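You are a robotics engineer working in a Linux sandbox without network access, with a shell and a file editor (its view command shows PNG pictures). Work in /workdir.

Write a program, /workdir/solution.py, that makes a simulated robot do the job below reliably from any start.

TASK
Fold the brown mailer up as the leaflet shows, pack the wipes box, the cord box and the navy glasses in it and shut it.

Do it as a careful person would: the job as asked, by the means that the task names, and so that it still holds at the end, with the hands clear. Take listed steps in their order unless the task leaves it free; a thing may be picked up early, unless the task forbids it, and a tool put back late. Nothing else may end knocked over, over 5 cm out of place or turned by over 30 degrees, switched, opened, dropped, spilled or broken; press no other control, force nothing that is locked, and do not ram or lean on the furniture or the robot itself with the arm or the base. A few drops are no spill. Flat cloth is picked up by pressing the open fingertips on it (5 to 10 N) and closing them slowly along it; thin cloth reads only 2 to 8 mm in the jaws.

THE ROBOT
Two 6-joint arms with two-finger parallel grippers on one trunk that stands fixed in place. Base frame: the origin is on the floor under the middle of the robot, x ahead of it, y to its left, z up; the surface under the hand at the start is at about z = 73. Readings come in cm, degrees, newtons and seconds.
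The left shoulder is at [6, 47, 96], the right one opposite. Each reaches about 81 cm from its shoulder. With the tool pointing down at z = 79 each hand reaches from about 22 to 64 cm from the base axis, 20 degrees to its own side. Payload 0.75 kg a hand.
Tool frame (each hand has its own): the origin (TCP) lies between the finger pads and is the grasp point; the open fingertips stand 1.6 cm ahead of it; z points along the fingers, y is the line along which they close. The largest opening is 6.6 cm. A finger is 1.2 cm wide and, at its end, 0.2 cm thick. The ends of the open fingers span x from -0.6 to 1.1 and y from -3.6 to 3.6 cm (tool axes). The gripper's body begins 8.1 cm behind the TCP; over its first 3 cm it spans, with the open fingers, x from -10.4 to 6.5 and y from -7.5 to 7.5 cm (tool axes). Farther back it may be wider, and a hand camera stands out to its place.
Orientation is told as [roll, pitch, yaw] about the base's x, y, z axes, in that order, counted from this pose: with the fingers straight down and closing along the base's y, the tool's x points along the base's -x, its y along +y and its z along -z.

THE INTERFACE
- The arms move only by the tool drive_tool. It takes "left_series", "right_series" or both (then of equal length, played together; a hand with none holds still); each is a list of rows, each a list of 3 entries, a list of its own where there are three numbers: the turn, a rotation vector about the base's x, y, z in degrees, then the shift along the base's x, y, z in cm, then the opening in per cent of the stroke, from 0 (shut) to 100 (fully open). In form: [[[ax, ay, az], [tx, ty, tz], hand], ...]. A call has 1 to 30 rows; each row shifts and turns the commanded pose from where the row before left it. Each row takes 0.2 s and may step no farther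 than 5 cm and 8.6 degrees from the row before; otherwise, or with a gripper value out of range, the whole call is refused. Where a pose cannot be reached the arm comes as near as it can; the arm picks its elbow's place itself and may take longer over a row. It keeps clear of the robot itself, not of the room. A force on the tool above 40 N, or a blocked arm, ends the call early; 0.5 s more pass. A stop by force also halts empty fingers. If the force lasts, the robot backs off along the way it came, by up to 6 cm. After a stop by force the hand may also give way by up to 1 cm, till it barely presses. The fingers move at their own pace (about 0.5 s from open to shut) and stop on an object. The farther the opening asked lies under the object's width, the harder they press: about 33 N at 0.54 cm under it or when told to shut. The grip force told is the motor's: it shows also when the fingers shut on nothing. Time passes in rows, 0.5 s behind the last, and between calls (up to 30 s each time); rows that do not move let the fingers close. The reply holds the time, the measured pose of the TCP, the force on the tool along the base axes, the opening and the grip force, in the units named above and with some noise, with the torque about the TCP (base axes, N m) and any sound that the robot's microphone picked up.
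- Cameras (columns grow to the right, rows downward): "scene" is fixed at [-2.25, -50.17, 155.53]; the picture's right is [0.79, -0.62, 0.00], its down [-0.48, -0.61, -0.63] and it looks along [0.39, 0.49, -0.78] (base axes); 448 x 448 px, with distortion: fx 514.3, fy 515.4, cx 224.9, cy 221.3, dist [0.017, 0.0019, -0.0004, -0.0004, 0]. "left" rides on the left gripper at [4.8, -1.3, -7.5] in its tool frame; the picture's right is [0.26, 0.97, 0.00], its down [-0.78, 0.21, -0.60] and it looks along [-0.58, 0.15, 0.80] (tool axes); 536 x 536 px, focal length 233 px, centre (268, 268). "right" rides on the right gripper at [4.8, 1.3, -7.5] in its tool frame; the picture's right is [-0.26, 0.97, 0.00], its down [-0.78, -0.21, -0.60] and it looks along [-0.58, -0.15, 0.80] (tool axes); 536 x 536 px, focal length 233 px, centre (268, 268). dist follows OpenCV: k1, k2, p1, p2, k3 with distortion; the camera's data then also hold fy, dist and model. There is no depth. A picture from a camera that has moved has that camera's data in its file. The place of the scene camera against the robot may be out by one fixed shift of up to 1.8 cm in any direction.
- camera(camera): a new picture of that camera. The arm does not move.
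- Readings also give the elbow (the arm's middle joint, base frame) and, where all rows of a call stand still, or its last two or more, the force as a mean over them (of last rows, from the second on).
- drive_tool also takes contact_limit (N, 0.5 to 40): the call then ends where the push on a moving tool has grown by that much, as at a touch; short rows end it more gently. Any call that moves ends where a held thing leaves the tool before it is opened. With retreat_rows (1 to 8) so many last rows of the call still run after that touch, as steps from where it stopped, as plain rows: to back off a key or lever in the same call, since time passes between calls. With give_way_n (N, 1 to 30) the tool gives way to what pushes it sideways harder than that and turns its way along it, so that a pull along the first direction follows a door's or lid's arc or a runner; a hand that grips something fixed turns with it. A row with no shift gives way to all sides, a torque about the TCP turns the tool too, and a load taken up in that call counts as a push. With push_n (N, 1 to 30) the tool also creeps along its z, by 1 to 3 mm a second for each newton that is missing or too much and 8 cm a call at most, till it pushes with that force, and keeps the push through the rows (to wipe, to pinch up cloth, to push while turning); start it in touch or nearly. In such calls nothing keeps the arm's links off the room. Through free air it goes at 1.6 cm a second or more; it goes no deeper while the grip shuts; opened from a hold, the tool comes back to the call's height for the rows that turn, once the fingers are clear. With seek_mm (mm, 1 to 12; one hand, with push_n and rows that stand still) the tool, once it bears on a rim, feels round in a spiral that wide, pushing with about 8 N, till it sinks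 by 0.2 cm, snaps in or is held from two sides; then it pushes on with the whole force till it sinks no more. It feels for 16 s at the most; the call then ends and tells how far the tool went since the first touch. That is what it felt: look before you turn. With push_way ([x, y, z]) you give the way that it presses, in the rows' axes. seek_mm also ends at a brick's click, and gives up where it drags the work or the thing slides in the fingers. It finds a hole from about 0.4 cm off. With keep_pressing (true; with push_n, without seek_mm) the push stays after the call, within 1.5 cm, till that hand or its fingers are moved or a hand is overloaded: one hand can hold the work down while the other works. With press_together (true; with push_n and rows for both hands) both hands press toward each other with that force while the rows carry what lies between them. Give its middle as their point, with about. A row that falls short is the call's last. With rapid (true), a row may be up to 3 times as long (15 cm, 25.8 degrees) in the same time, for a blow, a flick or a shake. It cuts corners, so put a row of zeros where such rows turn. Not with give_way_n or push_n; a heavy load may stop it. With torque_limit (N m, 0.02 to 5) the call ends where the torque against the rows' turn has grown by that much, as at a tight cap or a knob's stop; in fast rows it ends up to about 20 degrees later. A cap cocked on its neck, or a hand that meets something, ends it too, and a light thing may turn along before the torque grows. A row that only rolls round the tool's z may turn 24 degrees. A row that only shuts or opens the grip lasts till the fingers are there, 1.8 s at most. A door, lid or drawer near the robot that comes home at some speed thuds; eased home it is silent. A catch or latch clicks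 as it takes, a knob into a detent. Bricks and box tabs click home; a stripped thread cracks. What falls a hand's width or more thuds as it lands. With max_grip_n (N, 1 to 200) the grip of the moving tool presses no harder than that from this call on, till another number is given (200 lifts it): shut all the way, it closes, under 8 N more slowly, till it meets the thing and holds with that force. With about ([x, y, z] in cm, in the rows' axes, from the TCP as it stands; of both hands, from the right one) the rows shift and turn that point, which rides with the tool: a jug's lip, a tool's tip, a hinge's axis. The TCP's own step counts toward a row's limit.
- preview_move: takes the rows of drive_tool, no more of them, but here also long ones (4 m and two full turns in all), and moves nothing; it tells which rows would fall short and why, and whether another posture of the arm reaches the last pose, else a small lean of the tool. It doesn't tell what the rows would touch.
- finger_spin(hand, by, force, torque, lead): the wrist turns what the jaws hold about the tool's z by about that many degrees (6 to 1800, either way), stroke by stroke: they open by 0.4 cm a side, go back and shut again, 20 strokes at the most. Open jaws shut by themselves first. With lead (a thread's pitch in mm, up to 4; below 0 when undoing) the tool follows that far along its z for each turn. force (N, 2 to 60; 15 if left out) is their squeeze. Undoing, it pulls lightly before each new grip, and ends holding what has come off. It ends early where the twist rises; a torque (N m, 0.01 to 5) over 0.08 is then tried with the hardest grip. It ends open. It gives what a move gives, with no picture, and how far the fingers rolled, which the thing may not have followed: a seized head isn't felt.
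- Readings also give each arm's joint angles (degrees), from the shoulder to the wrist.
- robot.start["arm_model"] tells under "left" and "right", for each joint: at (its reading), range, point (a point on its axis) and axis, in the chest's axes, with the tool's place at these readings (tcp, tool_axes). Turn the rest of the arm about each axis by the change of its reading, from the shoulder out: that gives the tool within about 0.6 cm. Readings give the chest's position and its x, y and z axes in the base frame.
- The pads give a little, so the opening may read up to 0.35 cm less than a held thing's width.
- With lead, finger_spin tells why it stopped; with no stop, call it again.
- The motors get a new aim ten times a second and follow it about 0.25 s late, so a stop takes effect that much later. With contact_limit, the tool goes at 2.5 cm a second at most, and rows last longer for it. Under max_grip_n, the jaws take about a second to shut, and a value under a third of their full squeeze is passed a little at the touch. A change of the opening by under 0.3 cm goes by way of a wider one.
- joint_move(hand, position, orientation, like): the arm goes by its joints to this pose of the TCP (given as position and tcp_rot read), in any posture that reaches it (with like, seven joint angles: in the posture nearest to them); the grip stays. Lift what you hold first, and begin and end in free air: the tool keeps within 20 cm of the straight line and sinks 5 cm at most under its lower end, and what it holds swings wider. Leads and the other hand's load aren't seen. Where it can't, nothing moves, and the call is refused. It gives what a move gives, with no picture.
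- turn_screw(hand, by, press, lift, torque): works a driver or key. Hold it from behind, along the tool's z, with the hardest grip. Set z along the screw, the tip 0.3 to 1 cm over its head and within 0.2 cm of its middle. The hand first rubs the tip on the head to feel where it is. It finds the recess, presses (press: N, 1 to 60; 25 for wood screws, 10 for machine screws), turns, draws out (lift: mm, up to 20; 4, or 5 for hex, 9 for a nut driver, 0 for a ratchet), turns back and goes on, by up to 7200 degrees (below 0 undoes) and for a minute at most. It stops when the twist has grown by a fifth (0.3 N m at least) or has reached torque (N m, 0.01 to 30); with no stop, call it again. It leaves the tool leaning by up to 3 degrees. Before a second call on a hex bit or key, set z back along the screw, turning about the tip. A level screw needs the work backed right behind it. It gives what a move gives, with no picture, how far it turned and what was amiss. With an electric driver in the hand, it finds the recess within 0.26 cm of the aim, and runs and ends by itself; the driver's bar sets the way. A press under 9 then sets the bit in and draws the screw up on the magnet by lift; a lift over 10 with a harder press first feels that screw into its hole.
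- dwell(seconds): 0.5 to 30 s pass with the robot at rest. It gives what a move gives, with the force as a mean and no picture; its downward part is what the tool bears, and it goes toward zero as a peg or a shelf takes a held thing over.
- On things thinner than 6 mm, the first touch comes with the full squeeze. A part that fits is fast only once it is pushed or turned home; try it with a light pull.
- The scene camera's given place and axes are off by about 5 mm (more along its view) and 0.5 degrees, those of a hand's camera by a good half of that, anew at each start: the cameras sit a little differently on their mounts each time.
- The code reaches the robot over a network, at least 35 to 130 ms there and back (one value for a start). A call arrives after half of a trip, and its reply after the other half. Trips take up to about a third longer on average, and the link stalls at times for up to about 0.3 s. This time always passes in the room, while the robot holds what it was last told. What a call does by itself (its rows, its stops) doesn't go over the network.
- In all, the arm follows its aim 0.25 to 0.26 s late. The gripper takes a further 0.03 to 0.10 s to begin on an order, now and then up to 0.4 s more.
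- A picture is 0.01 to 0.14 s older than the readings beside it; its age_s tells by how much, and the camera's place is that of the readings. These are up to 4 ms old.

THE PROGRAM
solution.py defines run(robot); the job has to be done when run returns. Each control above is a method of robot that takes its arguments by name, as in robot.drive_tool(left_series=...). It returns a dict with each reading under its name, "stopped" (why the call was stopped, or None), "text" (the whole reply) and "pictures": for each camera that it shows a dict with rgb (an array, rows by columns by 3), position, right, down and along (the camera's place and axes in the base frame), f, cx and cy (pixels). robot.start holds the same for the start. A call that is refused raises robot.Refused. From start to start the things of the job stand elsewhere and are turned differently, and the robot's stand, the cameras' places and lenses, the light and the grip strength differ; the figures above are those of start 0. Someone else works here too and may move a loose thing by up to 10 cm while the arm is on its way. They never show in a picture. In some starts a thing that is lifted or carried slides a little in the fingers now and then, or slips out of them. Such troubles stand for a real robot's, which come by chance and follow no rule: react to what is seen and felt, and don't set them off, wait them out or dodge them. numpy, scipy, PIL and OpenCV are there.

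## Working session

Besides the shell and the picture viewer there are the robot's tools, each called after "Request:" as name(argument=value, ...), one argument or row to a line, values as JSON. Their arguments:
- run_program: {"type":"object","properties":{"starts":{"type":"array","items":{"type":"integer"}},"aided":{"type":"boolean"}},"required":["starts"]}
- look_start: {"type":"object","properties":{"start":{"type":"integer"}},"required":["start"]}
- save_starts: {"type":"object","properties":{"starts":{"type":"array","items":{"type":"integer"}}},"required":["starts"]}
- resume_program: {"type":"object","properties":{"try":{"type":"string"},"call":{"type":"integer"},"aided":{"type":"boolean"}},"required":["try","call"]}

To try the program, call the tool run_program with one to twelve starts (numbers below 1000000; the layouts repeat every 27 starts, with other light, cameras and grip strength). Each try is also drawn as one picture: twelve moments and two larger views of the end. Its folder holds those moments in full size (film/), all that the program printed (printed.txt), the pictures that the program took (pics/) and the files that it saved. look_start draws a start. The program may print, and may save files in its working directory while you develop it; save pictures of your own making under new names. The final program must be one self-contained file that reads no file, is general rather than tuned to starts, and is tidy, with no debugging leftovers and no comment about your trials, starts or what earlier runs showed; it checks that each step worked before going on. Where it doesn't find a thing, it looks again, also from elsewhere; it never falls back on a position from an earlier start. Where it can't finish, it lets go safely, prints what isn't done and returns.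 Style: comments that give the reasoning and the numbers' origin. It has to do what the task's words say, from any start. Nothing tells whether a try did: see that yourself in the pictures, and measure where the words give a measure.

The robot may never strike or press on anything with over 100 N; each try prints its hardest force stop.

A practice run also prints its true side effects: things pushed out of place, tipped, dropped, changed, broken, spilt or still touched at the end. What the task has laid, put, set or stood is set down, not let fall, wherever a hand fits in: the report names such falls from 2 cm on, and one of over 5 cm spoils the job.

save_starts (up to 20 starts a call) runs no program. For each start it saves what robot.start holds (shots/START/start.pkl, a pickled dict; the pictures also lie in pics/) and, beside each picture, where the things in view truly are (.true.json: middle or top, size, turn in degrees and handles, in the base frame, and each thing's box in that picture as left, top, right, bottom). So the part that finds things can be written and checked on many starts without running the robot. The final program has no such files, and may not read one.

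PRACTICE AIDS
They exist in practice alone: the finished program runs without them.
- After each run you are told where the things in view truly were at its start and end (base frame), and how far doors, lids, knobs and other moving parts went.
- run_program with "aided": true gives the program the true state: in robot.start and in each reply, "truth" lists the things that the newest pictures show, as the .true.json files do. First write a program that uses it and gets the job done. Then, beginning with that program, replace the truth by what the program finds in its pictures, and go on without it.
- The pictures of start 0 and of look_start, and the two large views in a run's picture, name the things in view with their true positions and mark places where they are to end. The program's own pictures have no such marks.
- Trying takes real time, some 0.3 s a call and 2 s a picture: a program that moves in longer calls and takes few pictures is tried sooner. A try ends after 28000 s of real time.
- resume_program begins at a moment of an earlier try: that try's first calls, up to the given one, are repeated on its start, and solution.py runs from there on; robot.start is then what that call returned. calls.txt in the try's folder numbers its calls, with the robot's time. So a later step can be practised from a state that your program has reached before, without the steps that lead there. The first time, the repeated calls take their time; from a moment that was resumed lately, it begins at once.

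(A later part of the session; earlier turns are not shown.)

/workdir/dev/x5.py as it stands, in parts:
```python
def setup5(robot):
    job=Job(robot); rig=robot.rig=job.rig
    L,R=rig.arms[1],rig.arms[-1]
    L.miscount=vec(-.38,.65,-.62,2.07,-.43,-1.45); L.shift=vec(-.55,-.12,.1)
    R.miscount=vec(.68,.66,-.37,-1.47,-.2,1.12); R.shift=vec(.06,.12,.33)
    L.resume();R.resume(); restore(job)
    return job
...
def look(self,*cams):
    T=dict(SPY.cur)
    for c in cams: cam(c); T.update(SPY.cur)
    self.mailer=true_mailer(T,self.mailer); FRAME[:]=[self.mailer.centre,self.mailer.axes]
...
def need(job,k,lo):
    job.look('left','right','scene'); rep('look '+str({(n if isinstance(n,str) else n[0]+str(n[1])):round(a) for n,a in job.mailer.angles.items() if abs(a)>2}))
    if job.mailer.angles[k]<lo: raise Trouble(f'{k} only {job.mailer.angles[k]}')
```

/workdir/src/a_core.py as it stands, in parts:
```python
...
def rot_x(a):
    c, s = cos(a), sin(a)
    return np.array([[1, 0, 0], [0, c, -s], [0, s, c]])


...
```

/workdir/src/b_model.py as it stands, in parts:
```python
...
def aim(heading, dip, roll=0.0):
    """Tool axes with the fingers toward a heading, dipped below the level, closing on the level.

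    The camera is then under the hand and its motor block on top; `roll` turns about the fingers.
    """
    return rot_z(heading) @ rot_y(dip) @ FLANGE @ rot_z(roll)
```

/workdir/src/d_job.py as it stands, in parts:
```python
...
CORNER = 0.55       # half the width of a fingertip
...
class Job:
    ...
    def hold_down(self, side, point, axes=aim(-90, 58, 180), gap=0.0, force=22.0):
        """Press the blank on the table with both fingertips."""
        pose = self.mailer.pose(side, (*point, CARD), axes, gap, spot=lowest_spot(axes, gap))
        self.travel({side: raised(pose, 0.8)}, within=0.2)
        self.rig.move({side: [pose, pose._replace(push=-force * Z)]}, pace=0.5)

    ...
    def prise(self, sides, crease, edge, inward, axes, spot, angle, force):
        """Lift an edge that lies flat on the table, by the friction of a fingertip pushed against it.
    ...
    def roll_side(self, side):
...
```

Request:
resume_program(
  try="021_start5",
  call=110,
  aided=true,
)

```text
start 5: the program ran to its end; ended at 265 s after 14 calls; force stops 0; side effects: none; picture: runs/022_start5/film.png
truly, at the start (base frame, cm): brown mailer middle [33.8, 1.3, 73.1], turned -87.0 degrees; wipes box middle [56.7, -19.9, 73.8], turned 136.0 degrees; brown mailer inside top [34.2, 1.4, 73.3], turned -87.0 degrees; cord box middle [57.9, 21.3, 73.8], turned 0.0 degrees; navy glasses middle [33.9, -26.8, 74.3], turned -11.0 degrees; brown mailer left outer wall middle [33.1, 14.3, 73.1], turned to -0.0 degrees (shut 90.0, open 0.0); brown mailer left back ear middle [41.3, 13.5, 73.1], turned to 0.0 degrees (shut 90.0, open 0.0); brown mailer left wall top middle [32.9, 17.8, 73.1], turned to -0.0 degrees (shut 90.0, open 0.0); brown mailer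 back wall middle [42.1, 1.8, 73.1], turned to -0.0 degrees (shut 90.0, open 0.0); brown mailer left front ear middle [25.0, 12.6, 73.1], turned to -0.0 degrees (shut 90.0, open 0.0); brown mailer front wall middle [25.5, 0.9, 73.1], turned to -0.0 degrees (shut 90.0, open 0.0); navy glasses right temple middle [33.5, -25.9, 73.8], turned to 87.6 degrees (shut 88.0, open 0.0); brown mailer left inner wall middle [32.7, 21.2, 73.1], turned to -0.0 degrees (shut 90.0, open 0.0); navy glasses left temple middle [34.5, -26.0, 73.2], turned to 85.0 degrees (shut 85.0, open 0.0); brown mailer left lid wing middle [49.6, 13.2, 73.1], turned to 0.0 degrees (shut 90.0, open 0.0); orange sunglasses middle [39.6, -44.9, 73.9], turned -87.0 degrees
truly, at the end (base frame, cm): brown mailer middle [34.7, 0.0, 73.1], turned -95.0 degrees; wipes box middle [56.7, -19.9, 73.8], turned 136.0 degrees; brown mailer inside top [35.1, 0.0, 73.3], turned -95.0 degrees; cord box middle [57.9, 21.3, 73.8], turned 0.0 degrees; navy glasses middle [33.9, -26.8, 74.3], turned -11.0 degrees; brown mailer right lid wing middle [41.9, -11.6, 83.9], turned to -0.0 degrees (shut 90.0, open 0.0); navy glasses right temple middle [33.5, -25.9, 73.8], turned to 87.6 degrees (shut 88.0, open 0.0); brown mailer left inner wall middle [36.4, 19.8, 73.3], turned to -0.0 degrees (shut 90.0, open 0.0); brown mailer left front ear middle [31.1, 10.9, 76.7], turned to 63.2 degrees (shut 90.0, open 0.0); brown mailer right inner wall middle [33.1, -19.8, 73.2], turned to 0.6 degrees (shut 90.0, open 0.0); brown mailer right back ear middle [38.2, -10.3, 76.8], turned to 75.6 degrees (shut 90.0, open 0.0); brown mailer left lid wing middle [44.0, 10.3, 83.9], turned to -7.2 degrees (shut 90.0, open 0.0); navy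 glasses left temple middle [34.5, -26.0, 73.2], turned to 85.0 degrees (shut 85.0, open 0.0); brown mailer left wall top middle [36.1, 16.5, 73.2], turned to 0.2 degrees (shut 90.0, open 0.0); brown mailer right wall top middle [33.4, -16.4, 73.2], turned to -0.6 degrees (shut 90.0, open 0.0); brown mailer right outer wall middle [33.7, -12.9, 73.2], turned to 0.5 degrees (shut 90.0, open 0.0)
truly, parts that move: brown mailer left outer wall turns from 90 (shut) to 0 (open) degrees: -0 at the start, -0 to 2.2 on the way, 0.7 at the end; brown mailer left back ear turns from 90 (shut) to 0 (open) degrees: 0 at the start, -0.8 to 151 on the way, 60.3 at the end; brown mailer left wall top turns from 90 (shut) to 0 (open) degrees: -0 at the start, -0 to 0.2 on the way, 0.2 at the end; brown mailer back wall turns from 90 (shut) to 0 (open) degrees: -0 at the start, -0 to 72 on the way, 67 at the end; brown mailer left front ear turns from 90 (shut) to 0 (open) degrees: -0 at the start, -0.8 to 161.3 on the way, 63.2 at the end; brown mailer front wall turns from 90 (shut) to 0 (open) degrees: -0 at the start, -0 to 83.3 on the way, 66.6 at the end; navy glasses right temple turns from 88 (shut) to 0 (open) degrees: 87.6 at the start, 87.6 to 87.6 on the way, 87.6 at the end; brown mailer left inner wall turns from 90 (shut) to 0 (open) degrees: -0 at the start, -0 to -0 on the way, -0 at the end
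114 92: r p[-5.69 -6.79 5.38] e[0.33 0.21 0.19] F[-5. -3. 1.] g0.0 | M[37.4, 0.5, 73.1] 11 t0 bw=50 fw=79 lbe=61 lfe=70 rbe=76 rfe=88
119 100: r p[ 2.54 -8.25 17.3 ] e[ 2.19 -1.93 0.47] F[ 6. -6. -1.] g0.0 | M[34.8, 0.0, 73.3] -4 t1 bw=64 fw=67 lbe=60 lfe=62 llw=-22 low=2 l=38 tf=3
120 off: | M[34.7, 0.0, 73.1] -5 t0 bw=67 fw=67 lbe=60 lfe=61 llw=-7 l=17 tf=2
124 look {'front': 62, 'back': 49, 'lid': 15, 'back ear1': 61, 'front ear1': 63, 'wing1': -7, 'back ear-1': 76, 'front ear-1': 88}: | M[34.7, 0.0, 73.1] -5 t0 lfe=63 llw=-7 rbe=76
124 ABORT back only 49.2: l p[-3.82 20.6 15.25] e[0. 0. 0.] F[ 1. 0. -2.] g6.6 r p[ 4. -20.29 15.39] e[0. 0. 0.] F[ 1. -0. -2.] g6.6 | M[34.7, 0.0, 73.1] -5 t0 lfe=63 llw=-7 rbe=76
```

```bash
cd /workdir; cat > dev/e15.py <<'E'
def main(robot):
    job=setup5(robot); job.look(); job.mailer.angles.update(back=67,front=66)
    for side in(-1,):
        job.hold_down(-side,(-0.3,3.2),rot_x(-22)@aim(0,82,180)); job.look()
        job.prise([side],('inner',1),(-2.3,22.95),-Y,rot_x(-7)@aim(0,84,180),(-CORNER,-2,0),72,9)
        need(job,('inner',side),10)
        job.roll_side(side)
        need(job,('inner',side),10)
E
./mk e15 22 124
```

```text
(no output)
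```

Request:
resume_program(
  try="022_start5",
  call=124,
  aided=true,
)

```text
start 5: the program ran to its end; ended at 321 s after 30 calls; force stops 0; side effects: order box is still touched; picture: runs/023_start5/film.png
truly, at the start (base frame, cm): brown mailer middle [33.8, 1.3, 73.1], turned -87.0 degrees; wipes box middle [56.7, -19.9, 73.8], turned 136.0 degrees; brown mailer inside top [34.2, 1.4, 73.3], turned -87.0 degrees; cord box middle [57.9, 21.3, 73.8], turned 0.0 degrees; navy glasses middle [33.9, -26.8, 74.3], turned -11.0 degrees; brown mailer left outer wall middle [33.1, 14.3, 73.1], turned to -0.0 degrees (shut 90.0, open 0.0); brown mailer left back ear middle [41.3, 13.5, 73.1], turned to 0.0 degrees (shut 90.0, open 0.0); brown mailer left wall top middle [32.9, 17.8, 73.1], turned to -0.0 degrees (shut 90.0, open 0.0); brown mailer back wall middle [42.1, 1.8, 73.1], turned to -0.0 degrees (shut 90.0, open 0.0); brown mailer left front ear middle [25.0, 12.6, 73.1], turned to -0.0 degrees (shut 90.0, open 0.0); brown mailer front wall middle [25.5, 0.9, 73.1], turned to -0.0 degrees (shut 90.0, open 0.0); navy glasses right temple middle [33.5, -25.9, 73.8], turned to 87.6 degrees (shut 88.0, open 0.0); brown mailer left inner wall middle [32.7, 21.2, 73.1], turned to -0.0 degrees (shut 90.0, open 0.0); navy glasses left temple middle [34.5, -26.0, 73.2], turned to 85.0 degrees (shut 85.0, open 0.0); brown mailer left lid wing middle [49.6, 13.2, 73.1], turned to 0.0 degrees (shut 90.0, open 0.0); orange sunglasses middle [39.6, -44.9, 73.9], turned -87.0 degrees
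truly, at the end (base frame, cm): brown mailer middle [34.7, 0.1, 73.1], turned -95.0 degrees; wipes box middle [56.7, -19.9, 73.8], turned 136.0 degrees; brown mailer inside top [35.1, 0.1, 73.3], turned -95.0 degrees; cord box middle [57.9, 21.3, 73.8], turned 0.0 degrees; navy glasses middle [34.4, -25.7, 74.8], turned -5.0 degrees; brown mailer right front ear middle [29.7, -9.1, 76.8], turned to 88.0 degrees (shut 90.0, open 0.0); brown mailer back wall middle [41.1, -0.4, 76.1], turned to 66.7 degrees (shut 90.0, open 0.0); brown mailer right back ear middle [38.2, -10.2, 76.8], turned to 75.6 degrees (shut 90.0, open 0.0); brown mailer front wall middle [28.3, 0.6, 76.0], turned to 66.6 degrees (shut 90.0, open 0.0); brown mailer left back ear middle [40.1, 10.3, 76.7], turned to 60.4 degrees (shut 90.0, open 0.0); brown mailer left front ear middle [31.1, 11.0, 76.7], turned to 63.3 degrees (shut 90.0, open 0.0); brown mailer right lid wing middle [42.0, -11.5, 83.9], turned to -0.0 degrees (shut 90.0, open 0.0); brown mailer left outer wall middle [35.8, 13.1, 73.2], turned to 0.5 degrees (shut 90.0, open 0.0); brown mailer right outer wall middle [33.7, -12.8, 73.4], turned to 4.7 degrees (shut 90.0, open 0.0); brown mailer right inner wall middle [33.3, -17.7, 76.6], turned to 64.6 degrees (shut 90.0, open 0.0); brown mailer right wall top middle [33.4, -16.3, 73.7], turned to -0.2 degrees (shut 90.0, open 0.0)
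truly, parts that move: brown mailer left outer wall turns from 90 (shut) to 0 (open) degrees: -0 at the start, -0 to 2.2 on the way, 0.5 at the end; brown mailer left back ear turns from 90 (shut) to 0 (open) degrees: 0 at the start, 0 to 61.4 on the way, 60.4 at the end; brown mailer left wall top turns from 90 (shut) to 0 (open) degrees: -0 at the start, -0 to 0.2 on the way, 0.2 at the end; brown mailer back wall turns from 90 (shut) to 0 (open) degrees: -0 at the start, -0 to 67 on the way, 66.7 at the end; brown mailer left front ear turns from 90 (shut) to 0 (open) degrees: -0 at the start, -0 to 75.6 on the way, 63.3 at the end; brown mailer front wall turns from 90 (shut) to 0 (open) degrees: -0 at the start, -0 to 79.3 on the way, 66.6 at the end; navy glasses right temple turns from 88 (shut) to 0 (open) degrees: 87.6 at the start, 87.6 to 87.6 on the way, 87.6 at the end; brown mailer left inner wall turns from 90 (shut) to 0 (open) degrees: -0 at the start, -0 to -0 on the way, -0 at the end
132 touch: r p[ -1.77 -21.54 0.42] e[-0.02 0.13 0.02] F[ 0. -0. 8.] g3.95 | M[34.7, 0.1, 73.1] -5 t0 bw=67 fw=67 lbe=60 lfe=63 rfe=88
133 up: r p[ -1.86 -16.58 4.65] e[-0.1 0.39 -0.4 ] F[-0. -3. 2.] g4.03 | M[34.7, 0.1, 73.1] -5 t0 bw=67 fw=67 lbe=60 lfe=63 rbe=76 rfe=88 riw=69 rwt=10
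134 off: | M[34.7, 0.1, 73.1] -5 t0 bw=67 fw=67 lbe=60 lfe=63 rbe=76 rfe=88 riw=32
137 look {'front': 67, 'back': 67, 'lid': 17, 'back ear1': 60, 'front ear1': 63, 'wing1': -7, 'back ear-1': 76, 'front ear-1': 88, 'inner-1': 32}: | M[34.7, 0.1, 73.1] -5 t0 bw=67 fw=67 lbe=60 lfe=63 rbe=76 rfe=88 riw=32
141 0/90: r p[ 0.18 -17.14 4.85] e[-0.02 0.3 0.15] F[-2. -2. 1.] g0.0 | M[34.7, 0.1, 73.1] -5 t0 bw=67 fw=67 lbe=60 lfe=63 rbe=76 rfe=88 riw=78 row=4 rwt=11
142 45/90: r p[ -0.01 -14.07 7.61] e[-0.02 0.09 -0.09] F[ 0. -2. 0.] g5.03 | M[34.7, 0.1, 73.1] -5 t0 bw=67 fw=67 lbe=60 lfe=63 rbe=76 rfe=88 riw=81 row=6 rwt=6
145 90/90: r p[ 0.01 -9.06 6.25] e[-0.02 -0.34 -0.47] F[-1. -3. 0.] g6.25 | M[34.7, 0.1, 73.1] -5 t0 bw=67 fw=67 lbe=60 lfe=63 rbe=76 rfe=88 riw=118 row=10 rwt=10
146 90/130: r p[-0.04 -8.63 3.67] e[-0.07 -0.29 -0.43] F[-1. -2. 1.] g4.25 | M[34.7, 0.1, 73.1] -5 t0 bw=67 fw=67 lbe=60 lfe=63 rbe=76 rfe=88 riw=65 row=5
147 90/165: r p[ 0.01 -9.07 2.49] e[-0.02 -0.04 -0.08] F[0. 0. 0.] g1.95 | M[34.7, 0.1, 73.1] -5 t0 bw=67 fw=67 lbe=60 lfe=63 rbe=76 rfe=88 riw=65 row=5
148 gap 1: r p[ 0.07 -9.46 2.42] e[0.05 0.02 0.02] F[-1. -2. 0.] g0.93 | M[34.7, 0.1, 73.1] -5 t0 bw=67 fw=67 lbe=60 lfe=63 rbe=76 rfe=88 riw=65 row=5
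149 shut: r p[ 0.05 -9.42 2.41] e[0.03 0.06 0.01] F[-1. -2. 1.] g0.25 | M[34.7, 0.1, 73.1] -5 t0 bw=67 fw=67 lbe=60 lfe=63 rbe=76 rfe=88 riw=65 row=5
150 open: r p[-0. -9.39 2.4 ] e[-0.02 0.08 0. ] F[-1. -2. 0.] g3.05 | M[34.7, 0.1, 73.1] -5 t0 bw=67 fw=67 lbe=60 lfe=63 rbe=76 rfe=88 riw=65 row=5
151 off: | M[34.7, 0.1, 73.1] -5 t0 bw=67 fw=67 lbe=60 lfe=63 rbe=76 rfe=88 riw=65 row=5
154 look {'front': 67, 'back': 67, 'lid': 17, 'back ear1': 60, 'front ear1': 63, 'wing1': -7, 'back ear-1': 76, 'front ear-1': 88, 'outer-1': 5, 'inner-1': 65}: | M[34.7, 0.1, 73.1] -5 t0 bw=67 fw=67 lbe=60 lfe=63 rbe=76 rfe=88 riw=65 row=5
```

```bash
cd /workdir && ls && cat src/a_core.py
```

```text
__pycache__
dev
mk
out
p
pics
runs
shots
solution.py
src
start0
from collections import namedtuple

import cv2
import numpy as np
from scipy.ndimage import map_coordinates
from scipy.optimize import least_squares
from scipy.spatial.transform import Rotation

# ---------------------------------------------------------------- geometry
# Lengths are in cm, angles in degrees and forces in newtons throughout.

X, Y, Z = np.eye(3)
LEFT, RIGHT = 1, -1
SIDES = (LEFT, RIGHT)
NAME = {LEFT: "left", RIGHT: "right"}


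class Trouble(Exception):
    """A step could not be done; the text says which."""


def vec(*values):
    return np.array(values, float)


def unit(v):
    return np.asarray(v, float) / np.linalg.norm(v)


def sin(angle):
    return np.sin(np.radians(angle))


def cos(angle):
    return np.cos(np.radians(angle))


def atan2(y, x):
    return np.degrees(np.arctan2(y, x))


def wrap(angle, period=360.0):
    return (angle + period / 2) % period - period / 2


def rot_x(a):
    c, s = cos(a), sin(a)
    return np.array([[1, 0, 0], [0, c, -s], [0, s, c]])


def rot_y(a):
    c, s = cos(a), sin(a)
    return np.array([[c, 0, s], [0, 1, 0], [-s, 0, c]])


def rot_z(a):
    c, s = cos(a), sin(a)
    return np.array([[c, -s, 0], [s, c, 0], [0, 0, 1]])


def turn(rotation_vector):
    return Rotation.from_rotvec(rotation_vector, degrees=True).as_matrix()


def turn_of(matrix):
    return Rotation.from_matrix(matrix).as_rotvec(degrees=True)


def tool_axes(along, x_hint):
    """The tool's axes with the fingers along a direction and x as near to a hint as can be."""
    z = unit(along)
    x = unit(x_hint - z * (x_hint @ z))
    return np.column_stack([x, np.cross(z, x), z])


# ---------------------------------------------------------------- the arms
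# Link lengths and joint ranges are those of robot.start["arm_model"].

ELBOW = vec(5.955, 0, 30)
FOREARM, HAND = 30.0, 19.97
TIP = 1.6                       # the fingertips stand this far ahead of the TCP
STROKE = 6.6
FLANGE = np.array([[0, 0, 1.0], [0, 1, 0], [-1, 0, 0]])
JOINT_LOW, JOINT_HIGH = vec(-175, -104, 2, -175, -105, -175), vec(175, 70, 178, 175, 126, 175)
# The joints are springs with friction. Measured as command minus reading: degrees lost to
# friction, degrees of sag per N m of weight, and degrees given per N m from outside.
FRICTION = vec(0.29, 0.62, 0.52, 0.07, 0.11, 0.29)
SAG = vec(0, -0.11, -0.24, -1.2, -0.6, -0.8)
GIVE = vec(0.6, 0.22, 0.25, 0.72, 0.72, 1.0)

# A hand's goal: the point between the fingertips, the tool's axes, the opening, the force to exert.
Pose = namedtuple("Pose", "tip axes gap push", defaults=(np.zeros(3),))


def shoulder(side):
    return vec(6, 47 * side, 96)


def chain(side, q):
    """TCP, tool axes, and a point and the axis of each joint, at the joint angles q."""
    waist = rot_z(q[0])
    upper = waist @ rot_y(q[1])
    fore = upper @ rot_y(q[2] - 90)
    rolled = fore @ rot_x(q[3])
    hand = rolled @ rot_y(q[4]) @ rot_x(q[5])
    root = shoulder(side)
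    elbow = root + upper @ ELBOW
    wrist = elbow + fore[:, 0] * FOREARM
    points = np.array([root, root, elbow, wrist, wrist, wrist])
    axes = np.array([Z, waist[:, 1], waist[:, 1], fore[:, 0], rolled[:, 1], hand[:, 0]])
    return wrist + hand[:, 0] * HAND, hand @ FLANGE, points, axes


def solve_joints(side, tcp, axes, near=None):
    """The joint angles for a pose: with the wrist bent down, or the way that is nearer to `near`."""
    reach = tcp - axes[:, 2] * HAND - shoulder(side)
    upper, bend = np.linalg.norm(ELBOW), atan2(ELBOW[0], ELBOW[2])
    span = min(np.linalg.norm(reach), upper + FOREARM - 1e-6)
    lift = np.degrees(np.arccos((upper ** 2 + span ** 2 - FOREARM ** 2) / (2 * upper * span)))
    inner = np.degrees(np.arccos((upper ** 2 + FOREARM ** 2 - span ** 2) / (2 * upper * FOREARM)))
    arm = vec(atan2(reach[1], reach[0]), atan2(np.hypot(*reach[:2]), reach[2]) - lift - bend,
              180 - inner + bend)
    w = (rot_z(arm[0]) @ rot_y(arm[1] + arm[2] - 90)).T @ axes @ FLANGE.T
    wrist = vec(atan2(w[1, 0], -w[2, 0]), atan2(np.hypot(w[1, 0], w[2, 0]), w[0, 0]),
                atan2(w[0, 1], w[0, 2]))
    flipped = wrap(wrist * vec(1, -1, 1) + vec(180, 0, 180))
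    if near is not None and abs(flipped - near[3:]).sum() < abs(wrist - near[3:]).sum():
        wrist = flipped
    return np.r_[arm, wrist]


class Arm:
    """Turns true poses into the commands that bring a soft, slightly miscounted arm there."""

    def __init__(self, side, reading):
        self.side, self.name = side, NAME[side]
        self.miscount = np.zeros(6)     # true joint angles minus read ones
        self.shift = np.zeros(3)        # true place of the shoulder minus the given one
        self.drag = np.zeros(6)         # which way each joint last moved, from -1 to 1
        self.read(reading)
        self.goal = self.pose()
        self.resume()

    def read(self, reading):
        angles = np.delete(reading[self.name + "_joint angles"], 2).astype(float)
        angles[[0, 3, 5]] *= -self.side
        self.read_tcp = vec(*reading[self.name + "_position"])
        self.read_axes = Rotation.from_euler(
            "xyz", reading[self.name + "_tcp_rot"], degrees=True).as_matrix() @ np.diag([-1, 1, -1])
        self.joints = solve_joints(self.side, self.read_tcp, self.read_axes, angles)
        self.opening = reading[self.name + "_opening"]
        self.force = vec(*reading.get(self.name + "_mean force", reading[self.name + "_wrist_force"]))

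    def pose(self):
        """Where the hand truly is."""
        tcp, axes = chain(self.side, self.joints + self.miscount)[:2]
        return Pose(tcp + self.shift + axes[:, 2] * TIP, axes, self.opening)

    def resume(self):
        """Plan on from where the hand is; only right while nothing bears on it."""
        self.goal = self.pose()._replace(gap=self.goal.gap)
        self.planned = self.joints
        self.command = self.command_for(self.joints, np.zeros(3))

    def joints_for(self, pose, near=None):
        tcp = pose.tip - pose.axes[:, 2] * TIP - self.shift
        return solve_joints(self.side, tcp, pose.axes, near) - self.miscount

    def command_for(self, q, push):
        tcp, axes, points, pivots = chain(self.side, q)
        # Weight (N), centre and last carrying joint of the upper arm, the forearm and the hand.
        links = ((7.7, points[1] + 0.75 * (points[2] - points[1]), 1),
                 (7.3, points[2] + pivots[3] * 18.8, 2), (7.0, points[3] + axes @ vec(-2.2, 0, 9.8), 5))
        weight = sum((np.cross(centre - points, -load * Z) * pivots).sum(1) * (np.arange(6) <= last)
                     for load, centre, last in links) / 100
        outside = (np.cross(tcp + axes[:, 2] * TIP - points, push) * pivots).sum(1) / 100
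        return chain(self.side, q + SAG * weight + FRICTION * self.drag + GIVE * outside)[:2]

    def step(self, pose):
        """The turn and shift of the command that take the hand on to a pose close by."""
        q = self.joints_for(pose, self.planned)
        self.drag = np.clip(self.drag + (q - self.planned) / 0.06, -1, 1)
        before, self.command = self.command, self.command_for(q, pose.push)
        self.planned, self.goal = q, pose
        return turn_of(self.command[1] @ before[1].T), self.command[0] - before[0]

    def between(self, a, b, share):
        """A pose on the straight way from a to b.

        Wide turns follow the joints, which keeps the wrist clear of its dead point.
        """
        spin = turn_of(b.axes @ a.axes.T)
        axes = turn(spin * share) @ a.axes
        if self.swing(a, b) > 30:
            first, last = self.joints_for(a), self.joints_for(b)
            axes = chain(self.side, first + (last - first) * share + self.miscount)[1]
        return Pose(a.tip + (b.tip - a.tip) * share, axes, a.gap + (b.gap - a.gap) * share,
                    a.push + (b.push - a.push) * share)

    def swing(self, a, b):
        """How far the joint that turns most has to turn from a to b."""
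        return abs(self.joints_for(b) - self.joints_for(a)).max()


class Rig:
    """Both arms, moved together along lists of poses."""

    def __init__(self, robot):
        self.robot = robot
        self.arms = {side: Arm(side, robot.start) for side in SIDES}
        self.heard = ""

    def move(self, paths, pace=3.0, turn_pace=7.0, rest=0, free=False, **options):
        """Follow paths {side: poses} in step, at `pace` cm a row. False if the robot stopped short.

        With free, the hands end in free air, and their readings correct the planning.
        """
        paths = {side: [path] if isinstance(path, Pose) else path for side, path in paths.items()}
        rows = {side: [] for side in paths}
        for index in range(max(map(len, paths.values()))):
            legs = {side: (self.arms[side].goal, path[min(index, len(path) - 1)])
                    for side, path in paths.items()}
            count = int(max(max(np.linalg.norm(b.tip - a.tip) / pace, np.linalg.norm(b.push - a.push) / 8,
                                self.arms[side].swing(a, b) / turn_pace)
                            for side, (a, b) in legs.items())) + 1
            for k in range(1, count + 1):
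                steps = {side: self.arms[side].step(self.arms[side].between(a, b, k / count))
                         for side, (a, b) in legs.items()}
                # A row may hold 8.6 degrees and 5 cm at the most.
                parts = int(max(max(np.linalg.norm(spin) / 8.4, np.linalg.norm(shift) / 4.8)
                                for spin, shift in steps.values())) + 1
                for side, (spin, shift) in steps.items():
                    opening = float(np.clip(self.arms[side].goal.gap / STROKE * 100, 0, 100))
                    rows[side] += [[(spin / parts).tolist(), (shift / parts).tolist(), opening]] * parts
        for series in rows.values():
            series += [[[0, 0, 0], [0, 0, 0], series[-1][2]]] * rest
        self.heard = ""
        for first in range(0, max(map(len, rows.values())), 30):
            reply = self.robot.drive_tool(
                **{NAME[side] + "_series": series[first:first + 30] for side, series in rows.items()}, **options)
            self.heard += reply["text"]
            for arm in self.arms.values():
                arm.read(reply)
            # A stop resets the commands of both hands, a pose out of reach that of the one.
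            reset = [arm for arm in self.arms.values()
                     if reply["stopped"] or arm.name + " hand out of reach" in reply["text"]]
            for arm in reset:
                arm.resume()
            if reset:
                return False
        for side in paths if free else ():
            self.arms[side].resume()
        return True

    def place(self, paths, within=0.1, **options):
        """Move through free air, and correct until the readings agree with the last poses."""
        ends = {side: path if isinstance(path, Pose) else path[-1] for side, path in paths.items()}
        for _ in range(3):
            if not self.move(paths, free=True, **options):
                return False
            paths = {side: end for side, end in ends.items()
                     if np.linalg.norm(self.arms[side].pose().tip - end.tip) > within}
            if not paths:
                break
        return True
```

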